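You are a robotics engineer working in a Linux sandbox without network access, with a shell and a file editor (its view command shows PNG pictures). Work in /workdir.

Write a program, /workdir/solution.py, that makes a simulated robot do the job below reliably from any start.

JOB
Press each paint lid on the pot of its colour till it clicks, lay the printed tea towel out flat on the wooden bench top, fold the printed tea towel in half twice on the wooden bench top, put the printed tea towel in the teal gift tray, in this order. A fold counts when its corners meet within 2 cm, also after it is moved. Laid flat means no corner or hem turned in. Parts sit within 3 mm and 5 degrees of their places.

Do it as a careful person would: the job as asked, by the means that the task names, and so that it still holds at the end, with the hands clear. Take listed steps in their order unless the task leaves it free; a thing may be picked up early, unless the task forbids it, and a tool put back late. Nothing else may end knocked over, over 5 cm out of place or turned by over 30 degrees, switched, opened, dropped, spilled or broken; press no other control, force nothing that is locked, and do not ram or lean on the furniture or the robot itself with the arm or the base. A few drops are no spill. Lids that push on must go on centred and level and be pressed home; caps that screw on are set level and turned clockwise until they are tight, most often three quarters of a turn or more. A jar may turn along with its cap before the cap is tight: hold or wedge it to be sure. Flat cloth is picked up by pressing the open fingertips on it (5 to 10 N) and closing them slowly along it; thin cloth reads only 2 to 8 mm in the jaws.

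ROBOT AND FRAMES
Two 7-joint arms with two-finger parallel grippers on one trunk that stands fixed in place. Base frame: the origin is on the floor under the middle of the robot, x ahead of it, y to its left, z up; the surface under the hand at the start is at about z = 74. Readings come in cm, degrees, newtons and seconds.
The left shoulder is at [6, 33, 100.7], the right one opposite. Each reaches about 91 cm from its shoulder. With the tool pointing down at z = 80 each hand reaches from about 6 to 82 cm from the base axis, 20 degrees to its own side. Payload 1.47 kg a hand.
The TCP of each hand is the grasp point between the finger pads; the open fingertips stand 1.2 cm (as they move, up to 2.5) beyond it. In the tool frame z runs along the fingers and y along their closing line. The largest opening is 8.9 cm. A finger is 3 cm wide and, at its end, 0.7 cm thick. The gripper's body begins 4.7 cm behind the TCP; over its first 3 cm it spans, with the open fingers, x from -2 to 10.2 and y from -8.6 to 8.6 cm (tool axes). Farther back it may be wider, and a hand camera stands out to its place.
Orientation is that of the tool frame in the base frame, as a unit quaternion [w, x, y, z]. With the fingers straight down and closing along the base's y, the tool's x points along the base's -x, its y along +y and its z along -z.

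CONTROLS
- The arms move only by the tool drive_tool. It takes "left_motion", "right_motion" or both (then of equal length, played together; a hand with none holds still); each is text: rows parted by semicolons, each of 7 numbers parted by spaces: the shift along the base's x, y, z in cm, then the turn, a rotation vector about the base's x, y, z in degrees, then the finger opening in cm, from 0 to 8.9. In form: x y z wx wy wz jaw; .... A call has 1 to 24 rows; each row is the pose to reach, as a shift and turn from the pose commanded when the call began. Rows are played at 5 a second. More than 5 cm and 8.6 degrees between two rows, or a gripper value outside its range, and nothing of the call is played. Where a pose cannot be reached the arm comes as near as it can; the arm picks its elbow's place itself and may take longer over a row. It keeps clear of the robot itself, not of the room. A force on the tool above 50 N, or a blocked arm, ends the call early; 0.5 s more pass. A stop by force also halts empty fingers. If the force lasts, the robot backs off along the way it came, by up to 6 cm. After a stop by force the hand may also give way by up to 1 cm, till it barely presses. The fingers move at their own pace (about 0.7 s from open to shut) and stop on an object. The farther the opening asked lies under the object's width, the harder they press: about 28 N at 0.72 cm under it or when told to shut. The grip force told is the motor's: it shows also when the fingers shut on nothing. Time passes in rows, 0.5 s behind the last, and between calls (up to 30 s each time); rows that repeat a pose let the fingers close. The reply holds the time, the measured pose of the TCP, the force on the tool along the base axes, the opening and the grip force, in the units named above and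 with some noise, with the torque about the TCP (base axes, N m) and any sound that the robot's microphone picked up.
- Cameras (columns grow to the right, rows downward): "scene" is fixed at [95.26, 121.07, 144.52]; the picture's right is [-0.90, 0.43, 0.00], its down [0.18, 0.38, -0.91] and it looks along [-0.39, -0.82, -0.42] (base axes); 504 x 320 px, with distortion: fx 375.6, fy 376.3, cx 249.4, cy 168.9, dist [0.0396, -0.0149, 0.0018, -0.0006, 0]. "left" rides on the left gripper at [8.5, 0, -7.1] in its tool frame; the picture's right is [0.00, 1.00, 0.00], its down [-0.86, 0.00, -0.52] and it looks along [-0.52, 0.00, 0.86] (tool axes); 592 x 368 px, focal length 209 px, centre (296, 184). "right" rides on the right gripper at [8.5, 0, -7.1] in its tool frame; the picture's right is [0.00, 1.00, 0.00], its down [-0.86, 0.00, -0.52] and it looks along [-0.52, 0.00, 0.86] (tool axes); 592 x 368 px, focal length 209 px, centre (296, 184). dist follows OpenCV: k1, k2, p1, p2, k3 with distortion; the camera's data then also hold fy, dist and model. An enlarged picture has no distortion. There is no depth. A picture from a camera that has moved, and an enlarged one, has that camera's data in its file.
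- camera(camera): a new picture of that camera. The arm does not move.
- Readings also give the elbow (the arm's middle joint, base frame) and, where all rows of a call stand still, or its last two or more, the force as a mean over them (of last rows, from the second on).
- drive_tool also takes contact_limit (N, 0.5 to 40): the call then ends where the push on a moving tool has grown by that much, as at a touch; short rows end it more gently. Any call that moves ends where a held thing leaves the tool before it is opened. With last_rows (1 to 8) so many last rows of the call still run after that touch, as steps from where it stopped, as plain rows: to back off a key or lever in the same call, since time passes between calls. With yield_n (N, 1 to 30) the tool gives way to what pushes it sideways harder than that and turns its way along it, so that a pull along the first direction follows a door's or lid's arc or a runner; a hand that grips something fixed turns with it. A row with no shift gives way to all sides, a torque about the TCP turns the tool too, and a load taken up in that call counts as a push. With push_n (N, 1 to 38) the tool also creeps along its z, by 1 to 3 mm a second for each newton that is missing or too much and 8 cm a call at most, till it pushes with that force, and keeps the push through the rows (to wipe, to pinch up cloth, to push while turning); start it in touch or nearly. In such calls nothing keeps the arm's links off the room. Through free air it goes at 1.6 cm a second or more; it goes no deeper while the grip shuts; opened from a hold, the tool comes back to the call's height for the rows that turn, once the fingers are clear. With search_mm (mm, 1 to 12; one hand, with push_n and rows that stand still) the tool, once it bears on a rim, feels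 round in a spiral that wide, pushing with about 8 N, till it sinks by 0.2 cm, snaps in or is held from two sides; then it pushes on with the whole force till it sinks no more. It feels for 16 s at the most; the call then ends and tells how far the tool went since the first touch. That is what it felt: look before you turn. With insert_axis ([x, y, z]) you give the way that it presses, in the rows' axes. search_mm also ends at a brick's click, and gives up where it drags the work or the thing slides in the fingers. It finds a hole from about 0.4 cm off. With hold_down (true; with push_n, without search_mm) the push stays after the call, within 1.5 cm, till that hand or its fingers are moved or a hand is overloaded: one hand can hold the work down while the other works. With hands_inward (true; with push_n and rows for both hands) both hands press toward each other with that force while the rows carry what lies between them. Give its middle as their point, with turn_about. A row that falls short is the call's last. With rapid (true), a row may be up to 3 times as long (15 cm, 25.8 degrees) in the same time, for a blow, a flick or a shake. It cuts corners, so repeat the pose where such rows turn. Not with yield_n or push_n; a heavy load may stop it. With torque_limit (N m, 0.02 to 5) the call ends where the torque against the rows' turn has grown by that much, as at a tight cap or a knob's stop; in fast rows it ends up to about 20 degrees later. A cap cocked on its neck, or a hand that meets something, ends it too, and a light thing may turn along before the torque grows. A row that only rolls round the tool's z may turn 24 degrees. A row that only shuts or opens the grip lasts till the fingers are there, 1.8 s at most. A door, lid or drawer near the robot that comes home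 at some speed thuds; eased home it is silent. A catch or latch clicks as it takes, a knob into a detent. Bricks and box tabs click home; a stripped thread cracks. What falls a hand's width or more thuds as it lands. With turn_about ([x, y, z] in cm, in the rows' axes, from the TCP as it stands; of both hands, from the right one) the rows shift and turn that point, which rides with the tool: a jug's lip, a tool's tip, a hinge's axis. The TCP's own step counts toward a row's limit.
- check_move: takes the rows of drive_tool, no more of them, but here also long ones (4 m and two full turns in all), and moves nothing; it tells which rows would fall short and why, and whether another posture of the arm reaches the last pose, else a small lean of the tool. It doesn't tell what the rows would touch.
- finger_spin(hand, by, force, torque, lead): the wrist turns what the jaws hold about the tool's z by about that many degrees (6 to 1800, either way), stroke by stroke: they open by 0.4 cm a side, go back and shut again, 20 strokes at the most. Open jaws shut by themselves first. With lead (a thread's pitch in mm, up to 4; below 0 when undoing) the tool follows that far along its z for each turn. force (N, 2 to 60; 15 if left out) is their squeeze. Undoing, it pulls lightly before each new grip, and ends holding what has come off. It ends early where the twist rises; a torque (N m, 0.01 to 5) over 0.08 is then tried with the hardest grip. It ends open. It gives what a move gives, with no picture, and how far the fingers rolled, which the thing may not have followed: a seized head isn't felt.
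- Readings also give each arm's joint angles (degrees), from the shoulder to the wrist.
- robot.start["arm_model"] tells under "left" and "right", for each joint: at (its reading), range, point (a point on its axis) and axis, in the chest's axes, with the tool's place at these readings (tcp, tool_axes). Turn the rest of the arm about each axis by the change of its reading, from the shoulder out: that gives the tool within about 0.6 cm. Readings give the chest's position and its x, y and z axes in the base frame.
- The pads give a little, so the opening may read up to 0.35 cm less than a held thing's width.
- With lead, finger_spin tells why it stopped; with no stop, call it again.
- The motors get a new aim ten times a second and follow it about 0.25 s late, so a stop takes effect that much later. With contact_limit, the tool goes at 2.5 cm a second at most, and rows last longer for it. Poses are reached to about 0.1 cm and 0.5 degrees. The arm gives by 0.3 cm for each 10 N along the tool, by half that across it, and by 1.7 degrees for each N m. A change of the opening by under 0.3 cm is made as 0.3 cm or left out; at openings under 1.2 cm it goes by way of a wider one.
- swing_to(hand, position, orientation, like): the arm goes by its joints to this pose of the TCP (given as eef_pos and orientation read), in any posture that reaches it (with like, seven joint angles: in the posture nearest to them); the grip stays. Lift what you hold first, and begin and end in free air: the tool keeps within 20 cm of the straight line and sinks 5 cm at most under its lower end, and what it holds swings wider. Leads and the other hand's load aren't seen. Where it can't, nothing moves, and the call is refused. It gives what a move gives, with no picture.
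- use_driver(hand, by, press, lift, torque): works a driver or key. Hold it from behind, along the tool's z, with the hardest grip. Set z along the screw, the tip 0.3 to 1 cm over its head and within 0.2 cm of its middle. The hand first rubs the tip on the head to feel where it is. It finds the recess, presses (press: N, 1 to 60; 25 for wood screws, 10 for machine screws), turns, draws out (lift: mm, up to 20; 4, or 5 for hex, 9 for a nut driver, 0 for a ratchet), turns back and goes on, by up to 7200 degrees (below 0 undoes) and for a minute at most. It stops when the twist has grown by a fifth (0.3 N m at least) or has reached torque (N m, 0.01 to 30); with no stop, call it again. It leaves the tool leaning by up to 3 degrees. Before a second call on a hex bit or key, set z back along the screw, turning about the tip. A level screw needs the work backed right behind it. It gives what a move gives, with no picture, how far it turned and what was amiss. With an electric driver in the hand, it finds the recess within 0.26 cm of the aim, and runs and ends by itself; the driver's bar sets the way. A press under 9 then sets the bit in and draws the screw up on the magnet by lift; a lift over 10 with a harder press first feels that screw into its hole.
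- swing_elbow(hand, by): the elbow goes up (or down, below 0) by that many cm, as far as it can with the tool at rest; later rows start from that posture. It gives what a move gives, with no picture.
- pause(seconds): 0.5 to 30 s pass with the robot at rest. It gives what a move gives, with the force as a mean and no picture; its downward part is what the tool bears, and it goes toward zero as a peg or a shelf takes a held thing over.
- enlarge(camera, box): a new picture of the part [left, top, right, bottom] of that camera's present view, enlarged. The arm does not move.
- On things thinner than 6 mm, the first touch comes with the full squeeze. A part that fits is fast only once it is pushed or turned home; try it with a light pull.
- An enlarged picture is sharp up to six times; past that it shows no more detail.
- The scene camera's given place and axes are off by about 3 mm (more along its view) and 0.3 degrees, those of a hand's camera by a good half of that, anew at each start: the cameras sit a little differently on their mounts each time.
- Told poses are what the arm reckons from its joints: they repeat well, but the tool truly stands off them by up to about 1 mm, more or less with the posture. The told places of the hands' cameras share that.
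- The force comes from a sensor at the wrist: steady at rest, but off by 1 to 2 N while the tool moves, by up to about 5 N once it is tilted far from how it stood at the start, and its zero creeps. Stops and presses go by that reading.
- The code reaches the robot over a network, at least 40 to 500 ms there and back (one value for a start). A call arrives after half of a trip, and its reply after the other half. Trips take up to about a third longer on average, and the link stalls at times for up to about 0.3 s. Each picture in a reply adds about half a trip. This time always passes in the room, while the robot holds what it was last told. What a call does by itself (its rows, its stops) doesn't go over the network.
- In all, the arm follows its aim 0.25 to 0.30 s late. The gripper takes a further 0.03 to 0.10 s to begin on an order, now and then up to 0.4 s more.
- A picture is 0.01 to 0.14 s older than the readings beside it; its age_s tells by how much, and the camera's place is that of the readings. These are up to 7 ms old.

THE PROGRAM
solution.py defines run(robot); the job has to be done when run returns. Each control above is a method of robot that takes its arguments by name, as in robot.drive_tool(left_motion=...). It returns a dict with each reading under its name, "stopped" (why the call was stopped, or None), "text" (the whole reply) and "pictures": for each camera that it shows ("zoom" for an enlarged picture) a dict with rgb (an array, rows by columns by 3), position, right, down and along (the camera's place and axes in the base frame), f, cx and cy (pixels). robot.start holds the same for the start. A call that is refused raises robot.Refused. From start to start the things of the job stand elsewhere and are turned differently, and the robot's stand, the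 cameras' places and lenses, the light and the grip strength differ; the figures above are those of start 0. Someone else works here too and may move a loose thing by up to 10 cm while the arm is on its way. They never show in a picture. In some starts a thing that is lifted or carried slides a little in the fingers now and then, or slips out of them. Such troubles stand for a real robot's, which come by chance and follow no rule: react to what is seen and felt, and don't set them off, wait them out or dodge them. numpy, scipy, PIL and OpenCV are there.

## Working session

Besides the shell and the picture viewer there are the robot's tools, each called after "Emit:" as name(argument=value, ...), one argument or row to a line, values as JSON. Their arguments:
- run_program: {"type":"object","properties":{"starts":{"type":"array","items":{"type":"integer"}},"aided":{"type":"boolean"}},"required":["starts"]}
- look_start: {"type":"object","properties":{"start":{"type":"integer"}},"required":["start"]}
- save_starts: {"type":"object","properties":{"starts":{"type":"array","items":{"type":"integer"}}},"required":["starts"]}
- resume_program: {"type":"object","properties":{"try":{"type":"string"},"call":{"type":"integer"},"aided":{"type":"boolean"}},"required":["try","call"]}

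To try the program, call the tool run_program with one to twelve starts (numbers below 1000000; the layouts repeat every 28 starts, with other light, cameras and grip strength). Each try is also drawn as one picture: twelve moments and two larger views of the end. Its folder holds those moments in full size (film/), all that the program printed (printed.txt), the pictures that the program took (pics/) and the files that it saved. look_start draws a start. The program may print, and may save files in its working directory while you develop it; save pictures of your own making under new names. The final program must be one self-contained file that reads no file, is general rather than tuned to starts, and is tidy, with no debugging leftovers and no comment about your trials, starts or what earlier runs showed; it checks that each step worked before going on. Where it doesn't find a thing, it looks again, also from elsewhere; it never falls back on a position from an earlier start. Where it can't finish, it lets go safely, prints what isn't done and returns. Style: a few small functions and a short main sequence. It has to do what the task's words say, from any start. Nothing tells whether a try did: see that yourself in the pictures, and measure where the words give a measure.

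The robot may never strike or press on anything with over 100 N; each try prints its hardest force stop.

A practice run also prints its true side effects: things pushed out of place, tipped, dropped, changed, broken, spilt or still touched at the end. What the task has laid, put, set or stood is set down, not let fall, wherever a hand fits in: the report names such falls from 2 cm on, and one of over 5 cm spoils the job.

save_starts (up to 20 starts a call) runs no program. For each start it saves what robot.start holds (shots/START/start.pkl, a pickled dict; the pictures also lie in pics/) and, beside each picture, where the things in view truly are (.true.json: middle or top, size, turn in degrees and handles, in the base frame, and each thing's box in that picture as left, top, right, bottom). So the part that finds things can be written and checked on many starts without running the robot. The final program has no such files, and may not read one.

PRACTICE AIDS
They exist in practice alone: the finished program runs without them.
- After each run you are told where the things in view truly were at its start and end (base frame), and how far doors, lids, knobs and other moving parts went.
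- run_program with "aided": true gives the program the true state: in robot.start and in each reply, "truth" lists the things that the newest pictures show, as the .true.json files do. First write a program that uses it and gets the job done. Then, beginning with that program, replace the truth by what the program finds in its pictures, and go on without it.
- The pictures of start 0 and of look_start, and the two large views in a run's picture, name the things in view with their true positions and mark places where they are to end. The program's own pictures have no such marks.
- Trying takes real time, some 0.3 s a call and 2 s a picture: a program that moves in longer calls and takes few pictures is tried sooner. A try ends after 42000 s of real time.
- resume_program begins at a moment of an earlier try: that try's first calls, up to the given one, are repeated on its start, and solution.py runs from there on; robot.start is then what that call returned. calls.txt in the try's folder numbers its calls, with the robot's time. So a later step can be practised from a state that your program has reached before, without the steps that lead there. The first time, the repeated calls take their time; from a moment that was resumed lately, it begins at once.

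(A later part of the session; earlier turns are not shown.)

```bash
cd /workdir; sed -n 1,330p src/cloth.py
```

```text
X, Y = np.eye(2)
FACING = {"left": 270.0, "right": 90.0}
CROSSWISE = {"left": 180.0, "right": 90.0}
IN_FILE = {"left": 270.0, "right": 270.0}
BITE, GAP, HEM, INSET, LAYER = 3.0, 1.2, 2.4, 1.5, 0.13
SPAN = SHORT - 2 * INSET
Bite = collections.namedtuple("Bite", "xy out yaw")
Edge = collections.namedtuple("Edge", "across side yaws insets layers length")
NEAR_EDGE = Edge(Y, -1, FACING, {"left": INSET, "right": INSET}, 1, LONG)
LOOSE_EDGE = NEAR_EDGE._replace(insets={"left": 2.5, "right": 2.5})
LEFT_EDGE = Edge(X, -1, IN_FILE, {"left": 1.8, "right": 4.0}, 2, SHORT)
RIGHT_EDGE = Edge(X, 1, IN_FILE, {"left": 2.0, "right": 4.0}, 4, SHORT / 2)
BITES = {1: (3.0, 3.4, 3.8), 2: (3.2, 4.0, 2.8), 4: (3.6, 4.6, 3.0)}
TILT = 1.0


def right_of(v):
    return vec(v[1], -v[0])


def raised(p, by):
    return p + vec(0, 0, by, 0, 0, 0)


def level_reach(hand, p):
    """The pose, leaning as far as it takes to reach it, but so that both fingertips stay on one level."""
    way = toward(p[3]) * np.sign(toward(p[3]) @ (p[:2] - SHOULDER[hand][:2]))
    p = p.copy()
    for _ in range(15):
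        if stretch(hand, p) > 63.8:
            p += vec(0, 0, 0.04, 0, *(2 * way))
    return reachable(hand, p, 64.2)


def abreast(middle, height, span, yaws=FACING, across=Y, reach=reachable):
    """Poses for both hands; across points from the right one to the left one."""
    return {h: reach(h, pose(middle + SIDE[h] * across * span / 2, TOP + height, yaws[h] + heading(across) - 90)) for h in HANDS}


def over(hand, xy, height, yaw=180.0):
    return {hand: reachable(hand, pose(xy, TOP + height, yaw))}


def apart(bot):
    return norm(bot.pose("left")[:3] - bot.pose("right")[:3])


def carry(bot, *stations, **options):
    """Takes the hands through the stations and makes sure that they got there."""
    stopped = bot.follow({h: [s[h] for s in stations] for h in stations[0]}, **options)["stopped"]
    if stopped or any(norm(bot.pose(h)[:3] - p[:3]) > 2.5 for h, p in stations[-1].items()):
        raise Setback(stopped or "a hand fell short")


class Bench:
    """The bench's near edge, the tray, and the middle of the free lane to the right of it."""

    def __init__(self, bot):
        self.bot = bot
        for xy in ((48, 25), (40, 40), (55, 30), (45, 15)):
            self.post = over("left", xy, 42)
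            carry(bot, self.post, jaw=OPEN)
            pic = bot.look("left")
            if self.find_tray(pic):
                break
        else:
            raise Setback("the tray is not to be seen")
        self.lane = np.clip(0, self.tray[1] - 45, self.tray[1] - 39)
        scene = Scene(pic, TOP, ((10, self.lane - 5), (60, self.lane + 22)))
        self.edge = np.median(scene.xy[np.argmax(ndi.binary_opening(scene.wood, iterations=3) | scene.cloth, 0), 0, 0])
        self.area = vec(self.edge, self.lane - 27), vec(self.edge + 76, self.tray[1] + 24)

    def find_tray(self, *pics):
        """The tray is what shows teal both on the level of its rim and on that of its foot."""
        levels = [(Scene(pic, TOP), Scene(pic, TOP + TRAY_HEIGHT)) for pic in pics]
        teal = ndi.binary_opening(np.any([foot.teal & rim.teal for foot, rim in levels], 0), iterations=2)
        if not teal.any():
            return False
        middle, size, angle = cv2.minAreaRect(np.float32(levels[0][0].xy[largest(ndi.binary_dilation(teal, iterations=20), teal) & teal]))
        log("TRAYSEEN", vec(*middle), vec(*size), angle, TRUTH.get("towel tray", {}).get("top"), TRUTH.get("towel tray", {}).get("yaw"))
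        if abs(np.sort(size) - TRAY_SIZE).max() > 2.5:
            return False
        self.tray, self.tray_way = vec(*middle), toward(nearest_turn(angle + 90 * (size[1] > size[0]), 90, 180))
        return True

    def free(self, xy, margin):
        """Whether these places keep that far from the bench's edge and the tray's walls."""
        beyond_wall = (abs((xy - self.tray) @ np.array([right_of(self.tray_way), self.tray_way]).T) - TRAY_SIZE / 2).max(-1)
        return (abs(beyond_wall) > margin) & (xy > self.area[0] + margin - (2.5, 0)).all(-1)

    def has_room(self, bite, opening):
        middle, half = bite.xy + bite.out * opening / 2, toward(bite.yaw + 90) * (opening / 2 + 0.3)
        return self.free(np.linspace(middle - half, middle + half), 1.9).all()

    def see(self, hand, around=None, radius=9, height=0.2):
        if around is None:
            return Scene(self.bot.look(hand), TOP + height, self.area)
        return Scene(self.bot.look(hand), TOP + height, (np.maximum(around - radius, self.area[0]), around + radius), 0.1 if radius < 15 else 0.2)

    def overview(self):
        carry(self.bot, self.post | over("right", (self.edge + 27, self.lane - 8), 34, 90), jaw=OPEN)
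        self.find_tray(self.bot.look("left"))
        return self.see("right")

    def corners_below(self, guesses, out, across, layers):
        """Each hand's close view of the corner under it."""
        return {h: self.see(h, xy, height=0.1 + LAYER * layers).corner(out, SIDE[h] * across) for h, xy in guesses.items()}


def pinch(bot, bench, bites, opening, thickness, base=0.0, force=7):
    """One fingertip holds the cloth down at the bite; the other comes from farther out, that much lower, and ploughs it up."""
    def touching(bite, jaw):
        height = base + thickness * (1 - min(jaw, 3) / 6)
        return pose(bite.xy + bite.out * jaw / 2, TOP + 0.05 + height, bite.yaw, -bite.out * np.degrees(thickness / max(jaw, 3)))

    def at(h, jaw):
        hardest = max((raised(touching(bites[h], j), 2) for j in (0, 3, opening)), key=lambda p: stretch(h, p))
        return advance(touching(bites[h], jaw) + level_reach(h, hardest) - hardest, TIP - tip_length(jaw))

    if not all(bench.has_room(bite, opening) for bite in bites.values()):
        raise Setback("no room for the fingers")
    carry(bot, *({h: reachable(h, raised(at(h, opening), z), 64.2) for h in bites} for z in (8, 3.5, 1.5)), jaw=opening)
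    zero = {h: bot.force(h)[2] for h in bites}
    carry(bot, {h: at(h, opening) for h in bites}, step=0.4)
    for _ in range(4):
        press = {h: bot.force(h)[2] - zero[h] for h in bites}
        give = {h: vec(0, 0, np.clip((press[h] - force) / 33, -force / 30, 0.6)) for h in bites}
        if min(press.values()) > 1.5:
            break
        bot.play({h: [[*give[h], 0, 0, 0, opening]] for h in bites})
    log("PRESS", press, [bot.state[h + "_ft_torque"] for h in bites])
    if thickness > 0.2:
        zoom(bot, bites, "open")
    bot.play({h: [[*(tcp(at(h, jaw)) - tcp(at(h, opening)) + give[h]), *(rotation(at(h, jaw)) * rotation(at(h, opening)).inv()).as_rotvec(degrees=True), jaw]
                  for jaw in (*np.arange(opening, 1.3, -0.5), 0)] for h in bites})
    bot.follow({h: [level_reach(h, pose(b.xy, TOP + 2.7 + thickness, b.yaw))] for h, b in bites.items()}, step=1.5)
    return all(0.15 < bot.width(h) < 2.5 for h in bites)


def release(bot, outs):
    """Opens outward, so that the hem between the fingers falls that way, and pats it flat with the inner finger."""
    rows = {}
    for h, out in outs.items():
        way, back = rotation(bot.pose(h)).apply([[0, 1, 0], [0, 0, -1]])
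        way *= np.sign(way[:2] @ out)
        steps = (1.3, 0, 0), (2.3, 0, 0.5), (3.4, 0, 0.9), (3.4, 0, 0.9), (2.4, 1, 0.8), (1.4, 2, 0.2), (1.4, 2, 0), (1.4, 2, 1), (1.4, 2, 5.5)
        rows[h] = [[*(way * jaw / 2 + vec(*out, 0) * ahead + back * rise), 0, 0, 0, jaw] for jaw, ahead, rise in steps]
    bot.play(rows)


def grip_spots(bench, scene, hand):
    points = scene.xy[ndi.distance_transform_edt(scene.cloth) * scene.cell > 2.6]
    return points[bench.free(points, 5.2) & (abs(norm(points - SHOULDER[hand][:2]) - 49) < 29) & (SIDE[hand] * (points[:, 1] - bench.lane) > -20)]


def take_anywhere(bot, bench, scene, hand, away_from):
    """Pinches the top layer as far from that point as the hand can."""
    spots = grip_spots(bench, scene, hand)
    if not len(spots):
        raise Setback("the towel is out of reach")
    spot = spots[np.argmax(norm(spots - away_from))]
    yaw = heading(spot - SHOULDER[hand][:2]) + 180
    if stretch(hand, pose(spot, TOP + 3)) < 63.8:
        yaw = nearest_turn(heading(spot - away_from) + 90, 180, 180)
    for opening in (4.0, 5.5):
        if pinch(bot, bench, {hand: Bite(spot - toward(yaw + 90) * opening / 2, toward(yaw + 90), yaw)}, opening, 0, 0.3):
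            return
    raise Setback("the fingers did not get the towel")


def take_corner(bot, bench, hand, corner, depth, yaw):
    bite = Bite(corner.xy + corner.short * INSET + corner.long * depth, -corner.long, nearest_turn(heading(corner.short), yaw, 180))
    held = bench.has_room(bite, depth + GAP) and pinch(bot, bench, {hand: bite}, depth + GAP, LAYER)
    zoom(bot, [hand], "corner")
    return held


def drop_end(bot, hand):
    carry(bot, over(hand, bot.pose(hand), 2.5, bot.pose(hand)[3]), step=3)
    bot.play({hand: [[0, 0, rise, 0, 0, 0, 3.5] for rise in (0, 3, 7)]})


def fetch(bot, bench):
    """The left hand brings the towel into the lane. Returns the right hand's view of it and where it was let go."""
    for offset in (8, -12, 24):
        carry(bot, over("left", bench.tray + (15, offset), 30, 270) | over("right", (bench.edge + 22, bench.lane - 32), 30, 90))
        scene = bench.see("left", height=2)
        if len(grip_spots(bench, scene, "left")):
            break
    take_anywhere(bot, bench, scene, "left", scene.points().mean(0) + (10, 10))
    end = vec(bench.edge + 50, bench.lane + 22)
    carry(bot, over("left", bot.pose("left")[:2] - (4, 4), 36), over("left", (bench.edge + 5, bench.lane + 2), 46))
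    carry(bot, over("left", end, 8), step=3.5)
    drop_end(bot, "left")
    carry(bot, bench.post | over("right", (bench.edge + 20, bench.lane + 3), 23, 90), jaw=OPEN)
    scene = bench.see("right")
    log("FETCHED", TW())
    return scene, end


def trail(bot, bench, scene, away_from):
    """The right hand drags the towel up over the bench's edge, so that a corner comes last. Returns how far it went."""
    start, end = vec(bench.edge - 5, min(bench.lane + 10, 0)), vec(bench.edge + 57, bench.lane - 13)
    take_anywhere(bot, bench, scene, "right", away_from)
    carry(bot, over("right", bot.pose("right"), 15), over("right", (bench.edge + 13, bench.lane), 50), over("right", start, 58))
    carry(bot, over("right", start, 44), over("right", (start + end) / 2, 20), over("right", end, 8), over("right", end - (17, 9), 17), step=4.2)
    bot.raise_elbow("right")
    return start, end


def take_tip(bot, bench, start, end):
    """The left hand takes the trailing corner, if that is far enough from the right one."""
    for depth in BITES[1]:
        carry(bot, over("left", start + (17, 0), 23, 270), jaw=OPEN)
        scene = bench.see("left", start + (17, -7), 22)
        tip = scene.farthest(start - end)
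        inward = unit(scene.points()[norm(scene.points() - tip) < 8].mean(0) - tip)
        seen = [c for c in scene.corners() if norm(c.xy - tip) < 4]
        log("TIP", depth, norm(tip - end), [(np.round(c.xy, 1).tolist(), round(c.flaw, 2)) for c in scene.corners(1)], bot.width("right"), DIST(bot.pose("right")), DIST(vec(*tip, TOP)))
        if norm(tip - end) < 42:
            return False
        if take_corner(bot, bench, "left", seen[0] if seen else Corner(tip - right_of(inward) * INSET, inward, right_of(inward), 1), depth, 240):
            return True
    return False


def take_diagonal(bot, bench, scene):
    scene, end = (scene, scene.points().mean(0)) if len(grip_spots(bench, scene, "right")) else fetch(bot, bench)
    for _ in range(4):
        start, end = trail(bot, bench, scene, end)
        if take_tip(bot, bench, start, end):
            return
        carry(bot, bench.post | over("right", end - (10, 0), 6), jaw={"left": OPEN})
        drop_end(bot, "right")
        scene = bench.overview()
    raise Setback("no two opposite corners found")


def take_ear(bot, bench):
    """Laid down by its diagonal the towel shows its other corners; the right hand changes to the one next to the left hand."""
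    span, y, near = apart(bot), bench.lane - 3, max(bench.edge + 6, 29)
    carry(bot, abreast(vec(near + 22, y), 33, span, CROSSWISE))
    carry(bot, *(abreast(vec(near + x, y), z, span, CROSSWISE) for x, z in ((33, 32), (6, 7), (0, 4.5))), step=4)
    bot.play({"right": [[0, 0, rise, 0, 0, 0, 3.5] for rise in (0, 3, 7)]})
    hold = bot.pose("left")[:2]
    for depth in BITES[1]:
        carry(bot, over("right", hold + (24, -19), 24, 90), jaw=OPEN)
        scene = bench.see("right", hold + (28, -12), 22)
        points = scene.points()
        ear = points[np.argmax(points @ toward(25) - 3 * (norm(points - hold) - SHORT).clip(0))]
        short = unit(hold - ear)
        log("EARS", ear, norm(hold - ear), [(np.round(c.xy, 1).tolist(), round(c.flaw, 2), round(heading(c.short) - heading(short))) for c in scene.corners(1)], DIST(bot.pose("left")), DIST(vec(*ear, TOP)))
        seen = [c for c in scene.corners() if norm(c.xy - ear) < 6 and c.short @ short > 0.6]
        if take_corner(bot, bench, "right", seen[0] if seen else Corner(ear, -right_of(short), short, 1), depth, 160):
            return
    raise Setback("the fingers did not get the corner")


def untwist(bot, bench):
    """Pulls the held edge taut. Returns the turn that it pulls the left hand to, and the span between the hands."""
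    middle, span = vec(bench.edge + 14, bench.lane + 2), np.clip(apart(bot), 19, 26)
    carry(bot, abreast(middle, 27, span, CROSSWISE))
    slack, twist = bot.force("left")[1], bot.state["left_ft_torque"][2]
    while span < SPAN + 1 and slack - bot.force("left")[1] < 4:
        span += 2.5 if span < 27 else 1.2
        carry(bot, abreast(middle, 27, span, CROSSWISE))
    log("NOTE U%.1f/%.1f/%.2f" % (span, slack - bot.force("left")[1], bot.state["left_ft_torque"][2] - twist))
    bot.look("scene"); log("TAUT", TW())
    return FACING | {"left": 270 if bot.state["left_ft_torque"][2] > twist else 90}, min(span, SPAN)


def take_edge(bot, bench, scene, edge):
    """Lifts all layers of that edge by its two ends. Returns how far apart the hands are."""
    across = scene.axis(edge.across)
    out = edge.side * right_of(across)
    ends = {h: scene.corner(out, SIDE[h] * across) for h in HANDS}

    def bites(depth):
        return {h: Bite(ends[h] - SIDE[h] * across * edge.insets[h] - out * depth, out, edge.yaws[h] + heading(across) - 90) for h in HANDS}

    def above(depth, height):
        return {h: level_reach(h, pose(b.xy, TOP + height, b.yaw)) for h, b in bites(depth).items()}

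    for depth in BITES[edge.layers]:
        carry(bot, above(depth, 10), jaw=OPEN)
        ends = bench.corners_below(ends, out, across, edge.layers)
        across = unit(ends["left"] - ends["right"])
        out = edge.side * right_of(across)
        log("ENDS", edge.layers, depth, *ends.values(), TW())
        if across @ edge.across < 0.85 or norm(ends["left"] - ends["right"]) < 21:
            raise Setback("the edge is out of shape")
        held = pinch(bot, bench, bites(depth), depth + GAP, LAYER * edge.layers * (TILT if edge.layers > 1 else 1))
        zoom(bot, HANDS, "up%d" % edge.layers)
        if held and edge.layers > 1:
            carry(bot, above(depth + 3, 7), step=2.5)
            held = not any(bench.see(h, b.xy, 12).covers(b.xy) for h, b in bites(1.8).items())
        log("HELD", edge.layers, held, *[bot.width(h) for h in HANDS], TW())
        if held:
            return (SHORT if edge.layers == 1 else norm(ends["left"] - ends["right"])) - sum(edge.insets.values())
        carry(bot, above(depth - 0.6, 1.5), above(depth - 0.6, 0.25 + LAYER * edge.layers), step=1.5)
        release(bot, dict.fromkeys(HANDS, out))
    raise Setback("the fingers did not get the whole edge")


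def lay_edge(bot, middle, height, span, yaws, across, out, reach=level_reach):
    """Brings the held edge down there, moving outward, and lets it go."""
    goal = abreast(middle - out * HEM, height + 0.25, span, yaws, across, reach)
    carry(bot, *({h: p + vec(*(-back * out), rise, 0, 0, 0) for h, p in goal.items()} for back, rise in ((2, 3), (0, 1.2), (0, 0.4), (0, 0))), step=2.5)
    release(bot, dict.fromkeys(HANDS, out))


def comb_out(bot, bench, yaws, span):
    """Hangs the towel in front of the bench and draws it up over the edge, away from the robot."""
    start, end = vec(bench.edge - 5, bench.lane), vec(max(bench.edge + 4.5, 27) + LONG, bench.lane)
    end[1] += np.clip(2 * (norm(end + (-HEM, SPAN / 2) - SHOULDER["left"][:2]) - 81.5), 0, 8)
    carry(bot, abreast(start + (15, 2), 30, span - 1, {h: (bot.pose(h)[3] + yaws[h]) / 2 for h in HANDS}), abreast(start, LONG + 2, span, yaws))
    bot.look("scene"); log("HANG", TW())
    carry(bot, *(abreast(xy, z, span, yaws) for xy, z in ((start, LONG - 10), (start + (31, 0), 7), (end - (8, 0), 4))), step=3.8)
    lay_edge(bot, end, 0.6, span, yaws, Y, X, lambda h, p: reachable(h, p, 63.2))


def flatten(bot, bench):
    for turn in range(8):
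        scene = bench.overview()
        near = [c for c in scene.corners(0.6) if c.long[0] > 0.85 and abs(c.xy[1] - bench.lane + c.short[1] * SHORT / 2) < 10
                and bench.has_room(Bite(c.xy + c.short * LOOSE_EDGE.insets["left"], -c.long, 0), GAP + 0.3)]
        log("VIEW_flat", turn, scene.lies_flat(), len(near), scene.cloth.sum() * 0.04 / 1680, [(np.round(c.xy, 1).tolist(), round(c.flaw, 2)) for c in scene.corners(1)], TW())
        if turn and len(near) == 2 and (scene.lies_flat() or GOOD_ENOUGH(turn)):
```

```bash
cd /workdir; sed -n 331,800p src/cloth.py
```

```text
            return scene
        if len(near) == 2:
            comb_out(bot, bench, FACING, take_edge(bot, bench, scene, LOOSE_EDGE))
        else:
            take_diagonal(bot, bench, scene)
            take_ear(bot, bench)
            comb_out(bot, bench, *untwist(bot, bench))
    raise Setback("the towel does not lie flat")


def fold(bot, bench, scene, edge, place):
    """Draws the towel by the edge till the opposite one is at that place, and turns the edge over onto it."""
    across, way = edge.across, right_of(edge.across)
    span = take_edge(bot, bench, scene, edge)
    tails = {h: place + SIDE[h] * across * (span + sum(edge.insets.values())) / 2 for h in HANDS}
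    high = edge.length / 2 - BITE

    def goal():
        return np.mean([tails[h] - SIDE[h] * across * edge.insets[h] for h in HANDS], 0)

    arc = (edge.length / 2 + 0.6 * high, high), (edge.length / 2 - 2, high - 1.5), (HEM + 6, 7)
    carry(bot, *(abreast(goal() - way * back, height, span, edge.yaws, across) for back, height in arc), step=3)
    seen = bench.corners_below(tails, way, across, edge.layers)
    log("TAILS", edge.layers, *tails.values(), *seen.values(), span, TW())
    if abs(norm(seen["left"] - seen["right"]) - norm(tails["left"] - tails["right"])) > 4:
        raise Setback("the lower half is out of shape")
    tails, across = seen, unit(seen["left"] - seen["right"])
    lay_edge(bot, goal(), 2 * LAYER * edge.layers, span, edge.yaws, across, right_of(across))
    carry(bot, abreast(goal() - way * HEM, 10, span, edge.yaws, across), jaw=OPEN)
    after = bench.corners_below(tails, way, across, 2 * edge.layers)
    log("LAID", edge.layers, *after.values(), TW())
    scene = bench.overview()
    log("VIEW_fold", edge.layers, cv2.minAreaRect(np.float32(scene.points())), TW())
    return scene


def put_in_tray(bot, bench, scene):
    span = take_edge(bot, bench, scene, RIGHT_EDGE)
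    left, right = (bot.pose(h)[:2] for h in HANDS)
    width, angle = SHORT / 2, heading(left - right)
    lift = (left + right) / 2 + toward(angle + 90) * 7

    def in_tray(ahead):
        return bench.tray + right_of(bench.tray_way) * (ahead - 0.6) + bench.tray_way * 0.5

    turn = heading(bench.tray_way) - angle
    carry(bot, abreast(lift, width - 2, span, IN_FILE, toward(angle)),
          *(abreast(lift + (in_tray(-width / 2) - lift) * k, width + 4, span, IN_FILE, toward(angle + turn * min(1, 1.5 * k))) for k in np.linspace(0, 1, 10)), step=4)
    log("TRAYAGAIN", bench.find_tray(bot.look("left"), bot.look("right")), TW())
    bot.look("scene")
    carry(bot, *(abreast(in_tray(ahead), height, span, IN_FILE, bench.tray_way) for ahead, height in ((-width / 2, width + 3), (1 - width / 2, width - 2), (width / 2 - 6, 5))), step=2.5)
    lay_edge(bot, in_tray(width / 2), 0.4 + 4 * LAYER, span, IN_FILE, bench.tray_way, right_of(bench.tray_way))
    carry(bot, over("left", bench.tray + (0, 2), 24, 270) | over("right", (bench.edge + 15, bench.lane - 5), 24, 270), jaw=OPEN)
    scene = bench.see("left", height=1)
    log("VIEW_tray", cv2.minAreaRect(np.float32(scene.points())), TW())


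def let_go(bot, bench):
    """Lays down in the lane whatever the hands still hold."""
    if any(bot.jaw[h] == 0 and bot.width(h) > 0.08 for h in HANDS):
        span = np.clip(apart(bot), 18, 30)
        bot.follow({h: [reachable(h, raised(bot.pose(h), max(0, TOP + 14 - bot.pose(h)[2])))] for h in HANDS})
        for ahead, height in ((10, 40), (30, 4)):
            bot.follow({h: [p] for h, p in abreast(vec(bench.edge + ahead, bench.lane + 3), height, span).items()})
    bot.fingers(HANDS, 4)
    bot.follow({h: [reachable(h, raised(bot.pose(h), max(0, TOP + 14 - bot.pose(h)[2])))] for h in HANDS})


def fold_across(bot, bench, scene):
    middle = scene.points().mean(0)
    return fold(bot, bench, scene, LEFT_EDGE, vec(middle[0], max(middle[1] - SHORT / 2, min(-17, bench.tray[1] - 20 - SHORT / 2))))


def pack_towel(bot, bench):
    scene = flatten(bot, bench)
    scene = fold(bot, bench, scene, NEAR_EDGE, vec(max(bench.edge + 4, 32) + LONG / 2, bench.lane))
    scene = fold_across(bot, bench, scene)
    put_in_tray(bot, bench, scene)
```

```bash
cd /workdir; cat src/clothsee.py src/e15.py src/e9.py
```

```text
LONG, SHORT = 48.0, 35.0
STARS = np.array([(2.67 + 10.67 * i, 3.5 + 7 * j) for i in range(2) for j in range(2)])
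HEARTS = np.array([(8, 7), (8, 14), (18.67, 7)])
TRAY_SIZE, TRAY_HEIGHT = vec(22.5, 30), 3.5
BENCH_AREA = (10, -70), (105, 75)
Corner = collections.namedtuple("Corner", "xy long short flaw")


def largest(mask, weight=None):
    """The connected part of the mask that holds the most weight."""
    parts, count = ndi.label(mask)
    totals = ndi.sum(mask if weight is None else weight, parts, range(1, count + 1))
    return parts == 1 + np.argmax(totals) if count and max(totals) > 0 else mask & False


def flooded(rgb, inside, outside):
    """The inside, grown up to the sharpest edges that part it from the outside."""
    return cv2.watershed(np.uint8(rgb), np.int32(np.where(inside, 2, outside))) == 2


def shades(rgb):
    return np.moveaxis(np.log(cv2.GaussianBlur(np.float32(rgb), (0, 0), 0.8) + 5), -1, 0)


def wood_colour(pic):
    """Warmth (red over blue) and blue of the bench top, which is the warmest large thing in the picture."""
    r, g, b = shades(pic["rgb"])
    brown = (r > 4.3) & (abs(r - b - 0.42) < 0.22) & (abs(r - g - 0.24) < 0.12)
    if not brown.any():
        raise Setback("the bench is not to be seen")
    wood = brown & (r - b > np.percentile((r - b)[brown], 90) - 0.12)
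    return np.median((r - b)[wood]), np.median(b[wood])


class Scene(Plan):
    """Wood, tray and towel as one picture shows them on the level z."""

    def __init__(self, pic, z=TOP, area=BENCH_AREA, cell=0.2):
        super().__init__(pic, z, *area, cell)
        r, g, b = shades(self.rgb)
        warmth, blue = wood_colour(pic)
        self.clear = self.seen & (np.maximum(r, b) > 4.3)
        self.wood = self.clear & (r - b > warmth - 0.15) & (r - g < 0.45)
        self.teal = self.seen & (g - r > 0.35) & (b - g < 0.3)
        stars = self.clear & (b - g > 0.2) & (b - r > 0.3) & (g - r < 1.3 * (b - g))
        hearts = self.clear & (r - g > 0.4) & (r - g > 2.8 * (g - b))
        blue = np.median(b[self.wood]) if self.wood.mean() > 0.1 else blue
        paleness = np.where(self.clear & (r - b < warmth - 0.1) & (g - r < 0.2), (warmth - r + b).clip(max=0.4) + b - blue, 0)
        pale, marks = paleness > 0.8, stars | hearts
        sure = ndi.binary_closing(pale | marks, iterations=2)
        cloth = ndi.binary_opening(sure | flooded(self.rgb, sure, paleness < 0.25) & (paleness > 0.45), iterations=2)
        self.cloth = ndi.binary_fill_holes(largest(cloth, pale & ndi.maximum_filter(marks, int(5 / cell))))
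        self.stars, self.hearts = self.middles(stars), self.middles(hearts)

    def middles(self, marks):
        _, _, stats, middles = cv2.connectedComponentsWithStats(np.uint8(marks & self.cloth))
        return self.low + self.cell * middles[1:, ::-1][stats[1:, -1] * self.cell ** 2 > 1.3]

    def points(self):
        if self.cloth.sum() * self.cell ** 2 < 4:
            raise Setback("the towel is not to be seen")
        return self.xy[self.cloth]

    def farthest(self, direction):
        return self.points()[np.argmax(self.points() @ direction)]

    def axis(self, near):
        """The way of the outline's sides that is nearest to this one."""
        return toward(nearest_turn(cv2.minAreaRect(np.float32(self.points()))[2], heading(near), 90))

    def at(self, mask, xy):
        return ndi.map_coordinates(mask, ((np.atleast_2d(xy) - self.low) / self.cell).T, order=0)

    def covers(self, xy):
        return self.cloth[norm(self.xy - xy) < 1].mean() > 0.5

    def corner(self, u, v, near=None):
        """The corner of the outline between the sides that face u and v."""
        points = self.points()
        points = points[norm(points - (self.farthest(u + v) if near is None else near)) < 3.5]
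        return u * np.percentile(points @ u, 98) + v * np.percentile(points @ v, 98)

    def frames(self):
        """For each star, taken as a corner star, the corner that the print implies and the ways of its long and short edge."""
        for star, heart, turn in itertools.product(self.stars, self.hearts, (1, -1)):
            if 5.2 < norm(heart - star) < 7.4:
                angle = heading(heart - star) - turn * heading(HEARTS[0] - STARS[0])
                axes = np.array([toward(angle), toward(angle + 90 * turn)])
                pairs = [(due, min(seen - star, key=lambda mark: norm(mark - due)))
                         for marks, seen in ((STARS[1:], self.stars), (HEARTS, self.hearts)) for due in (marks - STARS[0]) @ axes]
                angle += np.mean([nearest_turn(heading(mark) - heading(due), 0) for due, mark in pairs if norm(mark - due) < 1.7])
                axes = np.array([toward(angle), toward(angle + 90 * turn)])
                yield star - STARS[0] @ axes, axes

    def flaw(self, xy, axes):
        """How much the outline differs from a square corner here; the tip weighs most."""
        spots = np.mgrid[-3:5:0.25, -3:5:0.25].reshape(2, -1).T
        depth, places = spots.min(1), xy + spots @ axes
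        wrong = np.where(depth > 0, ~self.at(self.cloth, places), self.at(self.cloth | ~self.seen, places))
        return np.sum(wrong * (abs(depth) > 0.6) / (1 + norm(spots) / 2)) / 16

    def corners(self, limit=0.25):
        """The towel's own corners that lie open on the bench."""
        found = []
        for c in sorted((Corner(xy, *axes, self.flaw(xy, axes)) for xy, axes in self.frames()), key=lambda c: c.flaw):
            if c.flaw < limit and all(norm(c.xy - f.xy) > 6 for f in found):
                found.append(c._replace(xy=self.corner(-c.long, -c.short, c.xy)))
        return found

    def lies_flat(self):
        corners = [c.xy for c in self.corners()]
        if len(corners) != 4:
            return False
        sides = sorted(itertools.combinations(corners, 2), key=lambda ends: norm(ends[0] - ends[1]))[:4]
        gaps = ndi.distance_transform_edt(~self.cloth) * self.cell
        return all(norm(a - b) > full - 2 and self.at(gaps, np.linspace(a, b)).max() < 1.6 for (a, b), full in zip(sides, (SHORT, SHORT, LONG, LONG)))


def C():
    c = np.array(TRUTH["printed tea towel"]["own_corners"])
    return " ".join("(%.1f %.1f %.1f)" % (p[0], p[1], p[2] - 74) for p in c) + " max %.1f top %.1f" % (norm(c[:, None] - c).max(), TRUTH["printed tea towel"]["top_z"] - 74)


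def let_fall(bot, hands, out):
    bot.play({h: [[*(out * jaw / 2), rise, 0, 0, 0, jaw] for jaw, rise in ((1.3, 0), (2.3, 0.2), (3.4, 0.5), (3.4, 1), (3.4, 5.5))] for h in hands})


def iron(bot, bench):
    c = sorted(TRUTH["printed tea towel"]["own_corners"])[:2]
    c = dict(zip(("right", "left"), sorted(c, key=lambda p: p[1])))
    z = {"left": -0.4, "right": 0.1}
    def at(d, up):
        return {h: pose(vec(c[h][0] + d, c[h][1] - SIDE[h] * 1.2), TOP + (up or z[h]), FACING[h]) for h in HANDS}
    carry(bot, at(3, 10), at(3, 2.5), jaw=0)
    for d in (2.8, 1.4):
        carry(bot, at(d, 2.5), at(d, 0.6), at(d, 0), at(d, 0), at(d, 0), step=1)
        log("X F", [bot.force(h) for h in HANDS])
        carry(bot, at(d, 4))
        bot.look("right"); log("X IRON", d, C())


def tent1(bot, bench, scene):
    middle, across = scene.points().mean(0), scene.axis(Y)
    carry(bot, abreast(middle, 10, 30, FACING, across), jaw=OPEN)
    stars = {h: min(bench.see(h, middle + SIDE[h] * across * 14, height=0.13).stars, key=lambda s: norm(s - middle - SIDE[h] * across * 14)) for h in HANDS}
    across = unit(stars["left"] - stars["right"])
    log("X STARS", *stars.values(), middle, C())
    bites = {h: Bite(stars[h] + SIDE[h] * across * 1.5, 0 * X, FACING[h] + heading(across) - 90) for h in HANDS}
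    held = pinch(bot, bench, bites, 4.0, 0, 0.0)
    span = apart(bot)
    log("X HELD", held, span, [bot.width(h) for h in HANDS])
    x, y, H = bench.edge, bench.lane, 22
    carry(bot, abreast(vec(x + 14, y), H + 2, span), abreast(vec(x - 3, y), H + 3, span), abreast(vec(x - 3, y), H - 5, span), step=3.5)
    bot.look("left"); log("X HANG", C())
    carry(bot, *(abreast(vec(x + a, y), z, span) for a, z in ((H - 5, 5), (H + 3, 2), (H + 5, 0.6))), step=2.5)
    let_fall(bot, HANDS, X)
    scene = bench.overview()
    log("X VIEW_t1", C())
    return scene


def tent2(bot, bench, scene):
    YAWS = IN_FILE
    W = 7.0
    p = scene.points()
    y = p.mean(0)[1]
    xs = p[abs(p[:, 1] - y) < 2][:, 0]
    guess = {"right": vec(xs.min(), y), "left": vec(xs.max(), y)}
    carry(bot, {h: level_reach(h, pose(guess[h] - SIDE[h] * X * 1.5, TOP + 10, YAWS[h] - 90)) for h in HANDS}, jaw=OPEN)
    bites = {}
    for h in HANDS:
        s = bench.see(h, guess[h], height=0.3)
        c = np.array(TRUTH["printed tea towel"]["own_corners"])
        star = min(s.stars, key=lambda s: norm(s - guess[h])) if len(s.stars) else guess[h]
        yy = star[1] if h == "left" else c[:, 1].mean()
        p = s.points(); xs = p[abs(abs(p[:, 1] - yy) - W / 2) < 0.7][:, 0]
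        bites[h] = Bite(vec(xs.max() - 1.5, yy), 0 * X, 180) if h == "left" else Bite(vec(xs.min() + 2, yy), 0 * X, 180)
        log("X BITE", bites[h].xy, y, C())
        held = pinch(bot, bench, {h: bites[h]}, W, 0, 0.13, 8 if h == "left" else 14)
    zoom(bot, HANDS, "t2")
    span = 21
    log("X HELD2", held, span, [bot.width(h) for h in HANDS], C())
    m = (bites["left"].xy + bites["right"].xy) / 2
    span = min(20.5, apart(bot))
    x, y, H = bench.edge, bench.lane + 6, 17.5 - W / 2
    carry(bot, abreast(m, H + 3, span, YAWS, X), step=2.5)
    bot.look("scene", (150, 125, 270, 201)); log("X UP2", C())
    if "max 1" in C() and "max 1." not in C():
        return 1 / 0
    carry(bot, *(abreast(m + (vec(x - 3, y) - m) * k * k, H + 3, span, YAWS, toward(90 * k)) for k in np.linspace(0, 1, 7)), abreast(vec(x - 3, y), H - 4, span, YAWS), step=3.5)
    bot.look("left"); log("X HANG2", C())
    carry(bot, *(abreast(vec(x + a, y), z, span, YAWS) for a, z in ((H - 5, 5), (H + 3, 2), (H + 5, 0.9))), step=2.5)
    bot.look("left"); log("X DOWN2", C())
    let_fall(bot, HANDS, X)
    carry(bot, bench.post | over("right", (x + 12, y - 8), 16, 180), jaw=OPEN)
    bot.look("right")
    scene = bench.overview()
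    log("X VIEW_t2", C())
    return scene


def to_tray(bot, bench, scene):
    across = scene.axis(Y)
    out = right_of(across)
    p = scene.points()
    middle = across * (p @ across).mean() + out * np.percentile(p @ out, 99.5)
    bites = {h: Bite(middle + SIDE[h] * across * 8.5 - out * 3.2, out, FACING[h] + heading(across) - 90) for h in HANDS}
    held = pinch(bot, bench, bites, 4.4, 0.4)
    zoom(bot, HANDS, "t3")
    span = apart(bot)
    log("X HELD3", held, span, [bot.width(h) for h in HANDS], C())
    H = 14.5
    def t(a, z):
        return abreast(bench.tray + right_of(bench.tray_way) * a, z, span, FACING, bench.tray_way)
    carry(bot, abreast(middle - out * 8, H - 3, span, FACING, across), abreast(middle - out * 12, H + 6, span, FACING, across), t(-9, H + 6), t(-9, H + 2), step=3)
    bot.look("left"); log("X HANG3", C())
    carry(bot, t(-5, H + 0.4), t(0, H - 3), t(4, 7), t(5.8, 3), t(5.8, 1.3), step=2)
    bot.look("left"); log("X DOWN3", C())
    let_fall(bot, HANDS, right_of(bench.tray_way))
    carry(bot, over("left", bench.tray + (0, 2), 20, 270) | over("right", (bench.edge + 15, bench.lane - 5), 24, 90), jaw=OPEN)
    bot.look("left"); log("X END", C())


def main(robot):
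    bot = Bot(Spy(robot))
    bench = Bench(bot)
    scene = bench.overview()
    scene = tent1(bot, bench, scene)
    scene = tent2(bot, bench, scene)
    to_tray(bot, bench, scene)


def run(robot):
    try:
        main(robot)
    except Exception:
        log(_tb.format_exc())

STARTS = [1, 4, 7, 13, 20, 24, 25, 27, 2, 18, 32, 53]

def main(robot):
    global TILT
    bot = Bot(Spy(robot))
    k = STARTS.index(START) if START in STARTS else 0
    TILT = [1.0, 1.5][k % 2]
    for n in (2, 4):
        BITES[n] = BITES[n][k // 2 % 3:] + BITES[n][:k // 2 % 3]
    log("VARIANT", TILT, BITES)
    bench = Bench(bot)
    log("BENCH", bench.edge, bench.lane, TRUTH["wooden bench top"]["top"][0] - 40)
    paints = PaintSet(bot)
    if any(t["centre"][1] > bench.lane - 23 for n, t in TRUTH.items() if "paint lid" in n):
        paints.survey(COLOURS)
    for colour in [c for c, p in paints.lids.items() if p[1] > bench.lane - 23]:
        for yaw in (180, 180, 260):
            try:
                shut_pot(bot, paints, colour, yaw)
                break
            except Setback as trouble:
                log("SETBACK", colour, trouble)
                paints.lids.pop(colour, None)
    for _ in range(4):
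        try:
            pack_towel(bot, bench)
            break
        except Setback as trouble:
            log("SETBACK", trouble, [f.name for f in _tb.extract_tb(trouble.__traceback__)][2:])
            let_go(bot, bench)


def run(robot):
    try:
        main(robot)
    except Exception:
        log(_tb.format_exc())
```

```bash
cd /workdir; ls runs | tail -20; grep -v "^#.*PIC" runs/019_start24/log.txt | cut -c1-260 | tail -62
```

```text
012_start53
012_start7
013_start1
013_start13
013_start18
013_start2
013_start20
013_start24
013_start25
013_start27
013_start32
013_start4
013_start53
013_start7
014_start24
015_start24
016_start24
017_start24
018_start24
019_start24
TRAYSEEN [34.93, 28.3] [29.65, 22.71] 87.61 [35.1, 28.4, 74.4] -92.0
#3 [9] t=172.6  l n=1 [48.03, 24.96, 116.04, 179.89, -0.23, 0.0] F[-0.1, 0.4, -0.1] w8.87 j7=7 | r n=1 [48.91, -18.6, 108.05, 90.0, -0.16, 0.0] F[0.3, -0.1, 0.3] w8.87 j7=110 |   
TRAYSEEN [34.93, 28.24] [29.79, 22.74] 87.66 [35.1, 28.4, 74.4] -92.0
#6 [18] t=177.1  l n=12 [50.53, 4.96, 83.97, 269.84, -0.08, -0.24] F[0.0, 0.3, 0.0] w8.87 j7=135 | r n=12 [50.39, -25.2, 84.07, 89.51, 0.16, -0.16] F[0.3, -0.1, 0.1] w8.87 j7=98 |   
X STARS [50.9, 4.91] [51.28, -24.57] [50.46, -10.08] (74.7 -27.9 1.5) (74.5 6.6 1.6) (26.7 7.0 1.1) (26.9 -27.1 1.1) max 59.3 top 1.6
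#9 [24] t=179.9  l n=4 [50.81, 6.42, 75.52, 270.65, 0.08, 0.41] F[0.0, 0.3, -0.2] w3.92 j7=140 | r n=4 [51.24, -26.03, 75.46, 90.89, -0.16, -0.0] F[0.3, -0.1, 0.3] w3.96 j7=84 |   
#10 [30] t=181.6  l n=4 [50.99, 6.39, 74.12, 270.65, 0.0, -0.16] F[0.1, 0.4, 2.1] w3.96 j7=142 | r n=4 [51.46, -26.0, 74.14, 90.49, 0.4, 0.24] F[0.6, -0.6, 4.1] w4.00 j7=83 |   
PRESS {'left': np.float64(2.3000000000000003), 'right': np.float64(3.8)} [[-0.01, -0.01, 0.0], [-0.02, 0.11, 0.0]]
#11 [107] t=189.8  l n=7 [50.97, 6.33, 74.16, 270.65, 0.0, -0.16] F[-0.9, -0.3, 5.3] w0.23 j7=142 | r n=7 [51.44, -26.0, 74.19, 90.49, 0.57, 0.08] F[-1.1, 0.2, 6.2] w0.36 j7=83 |   
#12 [121] t=191.5  l n=2 [50.9, 6.46, 76.41, 271.13, 0.0, 0.0] F[0.0, 0.2, -0.3] w0.23 j7=140 | r n=2 [51.25, -26.07, 76.43, 90.97, -0.08, -0.08] F[0.1, -0.1, 0.1] w0.23 j7=86 |   
X HELD True 32.54 [0.23, 0.23]
#13 [149] t=195.5  l n=16 [18.95, 5.62, 91.01, 270.08, 0.16, 0.0] F[0.0, 0.0, -0.1] w0.23 j7=122 | r n=16 [18.95, -27.0, 90.94, 89.84, -0.32, 0.0] F[0.1, -0.3, -0.1] w0.23 j7=126 |   
X HANG (19.0 -29.6 -5.4) (19.3 5.5 -5.8) (16.4 6.3 -5.4) (17.3 -27.6 -5.7) max 36.0 top 18.4
#15 [186] t=200.0  l n=15 [49.02, 5.57, 74.62, 269.6, -0.24, 0.08] F[-0.3, 0.2, 0.3] w0.23 j7=95 | r n=15 [49.06, -27.07, 74.66, 89.84, 0.08, 0.08] F[-0.2, -0.2, 0.7] w0.23 j7=84 |   
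#16 [202] t=202.1  l n=5 [50.7, 5.59, 80.12, 269.68, -0.24, 0.08] F[0.1, 0.5, 0.0] w3.37 j7=98 | r n=5 [50.72, -27.0, 80.18, 89.84, 0.16, -0.0] F[0.4, -0.3, 0.0] w3.44 j7=89 |   
#17 [208] t=205.4  l n=12 [47.99, 24.92, 115.94, 180.0, 0.0, -0.34] F[-0.1, 0.1, 0.0] w8.87 j7=25 | r n=12 [49.04, -18.62, 108.0, 90.0, 0.16, 0.0] F[0.4, -0.2, -0.1] w8.87 j7=110 |   
TRAYSEEN [34.99, 28.32] [29.72, 22.64] 87.27 [35.1, 28.4, 74.4] -92.0
X VIEW_t1 (26.4 -29.6 0.1) (25.6 5.6 0.1) (26.4 6.2 0.8) (26.7 -27.7 1.3) max 35.8 top 1.6
#20 [219] t=210.1  l n=12 [48.55, -10.88, 84.01, 180.11, -0.23, 0.34] F[-0.1, 0.3, -0.3] w8.87 j7=25 | r n=12 [26.44, -11.02, 83.95, 180.34, -0.23, -0.12] F[0.3, -0.4, 0.3] w8.87 j7=59 |   
X BITE [48.4, -11.31] -10.94 (26.4 -29.6 0.1) (25.6 5.6 0.1) (26.4 6.2 0.8) (26.7 -27.7 1.3) max 35.8 top 1.6
#22 [227] t=212.5  l n=4 [48.42, -11.3, 75.11, 180.11, 0.34, 0.0] F[-0.2, 0.3, 0.0] w7.00 j7=24 |   
#23 [240] t=214.1  l n=4 [48.32, -11.36, 73.68, 179.77, -0.0, -0.23] F[0.0, 0.6, 1.5] w7.00 j7=23 |   
#24 [247] t=215.1  l n=1 [48.34, -11.38, 73.63, 179.77, -0.11, -0.11] F[-1.2, 1.3, 5.3] w7.07 j7=23 |   
PRESS {'left': np.float64(5.3)} [[0.03, 0.03, 0.0]]
#25 [310] t=221.1  l n=13 [48.46, -11.53, 74.28, 180.0, 0.23, -0.34] F[0.4, -0.6, 5.7] w0.36 j7=23 |   
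#26 [331] t=222.7  l n=2 [48.24, -11.09, 76.3, 180.0, -0.34, 0.0] F[0.0, 0.3, -0.2] w0.36 j7=23 |   
X BITE [28.3, -11.62] -10.94 (29.7 -29.4 0.1) (28.4 4.9 0.1) (29.2 5.5 0.8) (29.7 -27.5 1.2) max 34.9 top 5.0
#28 [359] t=224.8  r n=4 [28.34, -11.69, 75.03, 179.77, -0.23, -0.23] F[0.0, -0.3, -0.2] w7.00 j7=50 |   
#29 [379] t=226.4  r n=4 [28.29, -11.59, 73.72, 179.77, 0.12, 0.34] F[-0.1, -0.1, 0.9] w7.00 j7=47 |   
#30 [399] t=228.0  r n=1 [28.41, -11.46, 73.61, 180.11, 0.57, 0.23] F[-0.7, -1.4, 10.0] w7.07 j7=47 |   
PRESS {'right': np.float64(10.2)} [[-0.08, -0.04, -0.01]]
#31 [452] t=232.1  r n=13 [28.51, -11.34, 74.27, 180.0, 0.34, 0.46] F[0.1, -1.1, 9.8] w0.49 j7=48 |   
#32 [466] t=233.3  r n=2 [28.06, -11.87, 76.13, 180.11, -0.11, -0.34] F[0.5, 0.0, -0.3] w0.43 j7=53 |   
Z_t2 0.36 0.43
X HELD2 True 21 [0.36, 0.43] (27.2 -25.8 0.1) (26.7 1.9 0.1) (27.1 2.4 0.8) (27.6 -23.9 1.3) max 28.2 top 5.0
#35 [503] t=236.4  l n=6 [48.54, -11.42, 91.03, 180.0, -0.23, 0.23] F[-0.9, 0.3, -0.3] w0.36 j7=28 | r n=6 [28.22, -11.51, 91.05, 180.11, 0.11, 0.0] F[0.9, -0.5, -0.4] w0.43 j7=58 |   
X UP2 (27.4 -10.0 2.6) (28.4 -10.9 2.0) (27.7 -8.9 2.8) (27.5 -11.7 4.9) max 3.5 top 19.9
#37 [572] t=241.4  l n=18 [18.96, 5.36, 83.96, 269.84, -0.08, 0.24] F[0.1, 0.1, -0.1] w0.36 j7=114 | r n=18 [18.97, -14.81, 83.96, 269.68, 0.24, -0.08] F[-0.1, 0.2, -0.1] w0.40 j7=-7 |   
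X HANG2 (18.0 -15.2 -4.7) (18.7 -14.1 -5.1) (16.6 -15.3 -4.3) (19.8 -14.6 -2.4) max 3.8 top 12.8
#39 [614] t=245.0  l n=11 [41.08, 5.26, 75.02, 270.08, -0.08, 0.08] F[-0.8, 0.5, 3.3] w0.36 j7=91 | r n=11 [41.1, -14.66, 75.01, 270.32, -0.24, 0.08] F[-0.6, 0.0, 2.0] w0.43 j7=-32 |   
X DOWN2 (26.9 -15.9 0.1) (26.3 -15.1 0.1) (26.8 -16.2 1.0) (28.9 -15.5 0.1) max 2.6 top 3.9
#41 [640] t=247.3  l n=5 [42.71, 5.4, 80.44, 270.16, 0.0, -0.16] F[0.2, 0.3, 0.0] w3.44 j7=94 | r n=5 [42.73, -14.75, 80.36, 270.0, -0.08, 0.24] F[-0.1, -0.6, 0.1] w3.40 j7=-39 |   
#42 [648] t=251.3  l n=12 [48.04, 24.85, 115.89, 179.77, 0.23, -0.23] F[0.0, 0.2, -0.1] w8.87 j7=4 | r n=12 [34.04, -12.69, 90.09, 180.23, -0.11, -0.0] F[0.2, -0.5, 0.1] w8.87 j7=53 |   
#44 [657] t=255.7  l n=12 [47.92, 25.08, 116.02, 179.89, -0.23, 0.0] F[0.0, 0.3, -0.1] w8.87 j7=5 | r n=12 [49.02, -18.65, 108.0, 90.16, 0.24, 0.24] F[-0.1, -0.4, -0.1] w8.87 j7=111 |   
TRAYSEEN [34.95, 28.35] [29.65, 22.73] 87.56 [35.1, 28.4, 74.4] -92.0
X VIEW_t2 (26.8 -15.9 0.1) (26.2 -15.1 0.2) (26.7 -16.2 1.1) (28.8 -15.5 0.1) max 2.6 top 3.8
#47 [671] t=261.0  l n=15 [43.53, 5.1, 75.67, 271.3, -5.19, 0.1] F[0.0, 0.3, 0.1] w4.36 j7=95 | r n=15 [43.83, -12.04, 75.53, 91.14, -5.27, -0.3] F[0.1, -0.3, 0.1] w4.36 j7=101 |   
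#48 [687] t=262.6  l n=4 [43.43, 4.94, 74.21, 271.3, -5.35, -0.22] F[-0.2, 0.0, 1.8] w4.39 j7=94 | r n=4 [43.86, -11.94, 74.22, 91.14, -5.19, -0.21] F[-0.3, -0.5, 0.7] w4.36 j7=100 |   
#49 [711] t=263.7  l n=1 [43.43, 4.94, 74.19, 271.3, -5.43, -0.3] F[-0.7, 0.4, 4.7] w4.39 j7=94 | r n=1 [43.87, -11.95, 74.17, 91.14, -5.19, -0.21] F[-1.0, -1.0, 4.0] w4.36 j7=100 |   
PRESS {'left': np.float64(4.6000000000000005), 'right': np.float64(3.9)} [[0.03, 0.03, 0.01], [0.08, -0.05, 0.0]]
Z_open 4.39 4.36
#52 [808] t=267.7  l n=8 [41.28, 4.87, 74.39, 271.22, -7.7, -0.49] F[1.2, 0.4, 4.5] w0.65 j7=94 | r n=8 [41.79, -11.89, 74.36, 91.06, -7.7, 0.01] F[1.1, -0.4, 3.7] w0.40 j7=101 |   
#53 [827] t=268.9  l n=2 [41.17, 4.93, 76.95, 271.62, -0.24, 0.08] F[0.3, 0.1, 0.2] w0.59 j7=100 | r n=2 [41.48, -12.13, 77.02, 91.46, 0.16, -0.16] F[-0.4, -0.4, 0.0] w0.36 j7=111 |   
Z_t3 0.59 0.36
X HELD3 True 17.06 [0.59, 0.36] (26.9 -16.4 0.1) (26.4 -15.7 0.2) (26.9 -16.7 1.1) (28.9 -16.0 0.1) max 2.5 top 5.2
#56 [900] t=275.1  l n=22 [26.33, 37.32, 90.48, 267.73, 0.08, 0.08] F[0.1, 0.2, -0.2] w0.59 j7=67 | r n=22 [25.65, 20.21, 90.5, 87.73, 0.09, 0.4] F[-0.3, -0.2, -0.1] w0.36 j7=157 |   
X HANG3 (24.8 16.5 0.7) (25.5 17.5 0.5) (23.8 16.0 1.1) (26.4 17.8 2.4) max 3.4 top 18.5
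#58 [954] t=279.3  l n=15 [41.1, 36.6, 75.34, 267.25, -0.08, 0.24] F[0.1, 0.2, 0.9] w0.59 j7=82 | r n=15 [40.51, 19.83, 75.77, 87.25, 0.17, 0.32] F[-0.5, -0.3, 8.4] w0.36 j7=141 |   
X DOWN3 (26.5 15.8 0.8) (25.4 17.1 0.6) (26.1 15.4 1.2) (29.9 16.6 0.5) max 4.5 top 4.4
#60 [978] t=282.4  l n=5 [42.83, 36.52, 80.74, 267.25, -0.08, 0.08] F[0.2, 0.2, -0.2] w3.40 j7=79 | r n=5 [42.03, 19.54, 80.58, 87.25, -0.09, -0.24] F[0.0, -0.4, 0.3] w3.40 j7=140 |   
#61 [988] t=285.8  l n=9 [34.89, 30.41, 94.03, 269.92, 0.24, 0.08] F[0.1, 0.2, 0.0] w8.87 j7=81 | r n=9 [37.12, -15.6, 98.14, 90.32, 0.16, 0.0] F[-0.1, -0.8, 0.2] w8.87 j7=131 |   
X END (26.5 15.7 0.8) (25.4 17.1 0.6) (26.1 15.3 1.2) (29.9 16.6 0.5) max 4.5 top 4.3
```

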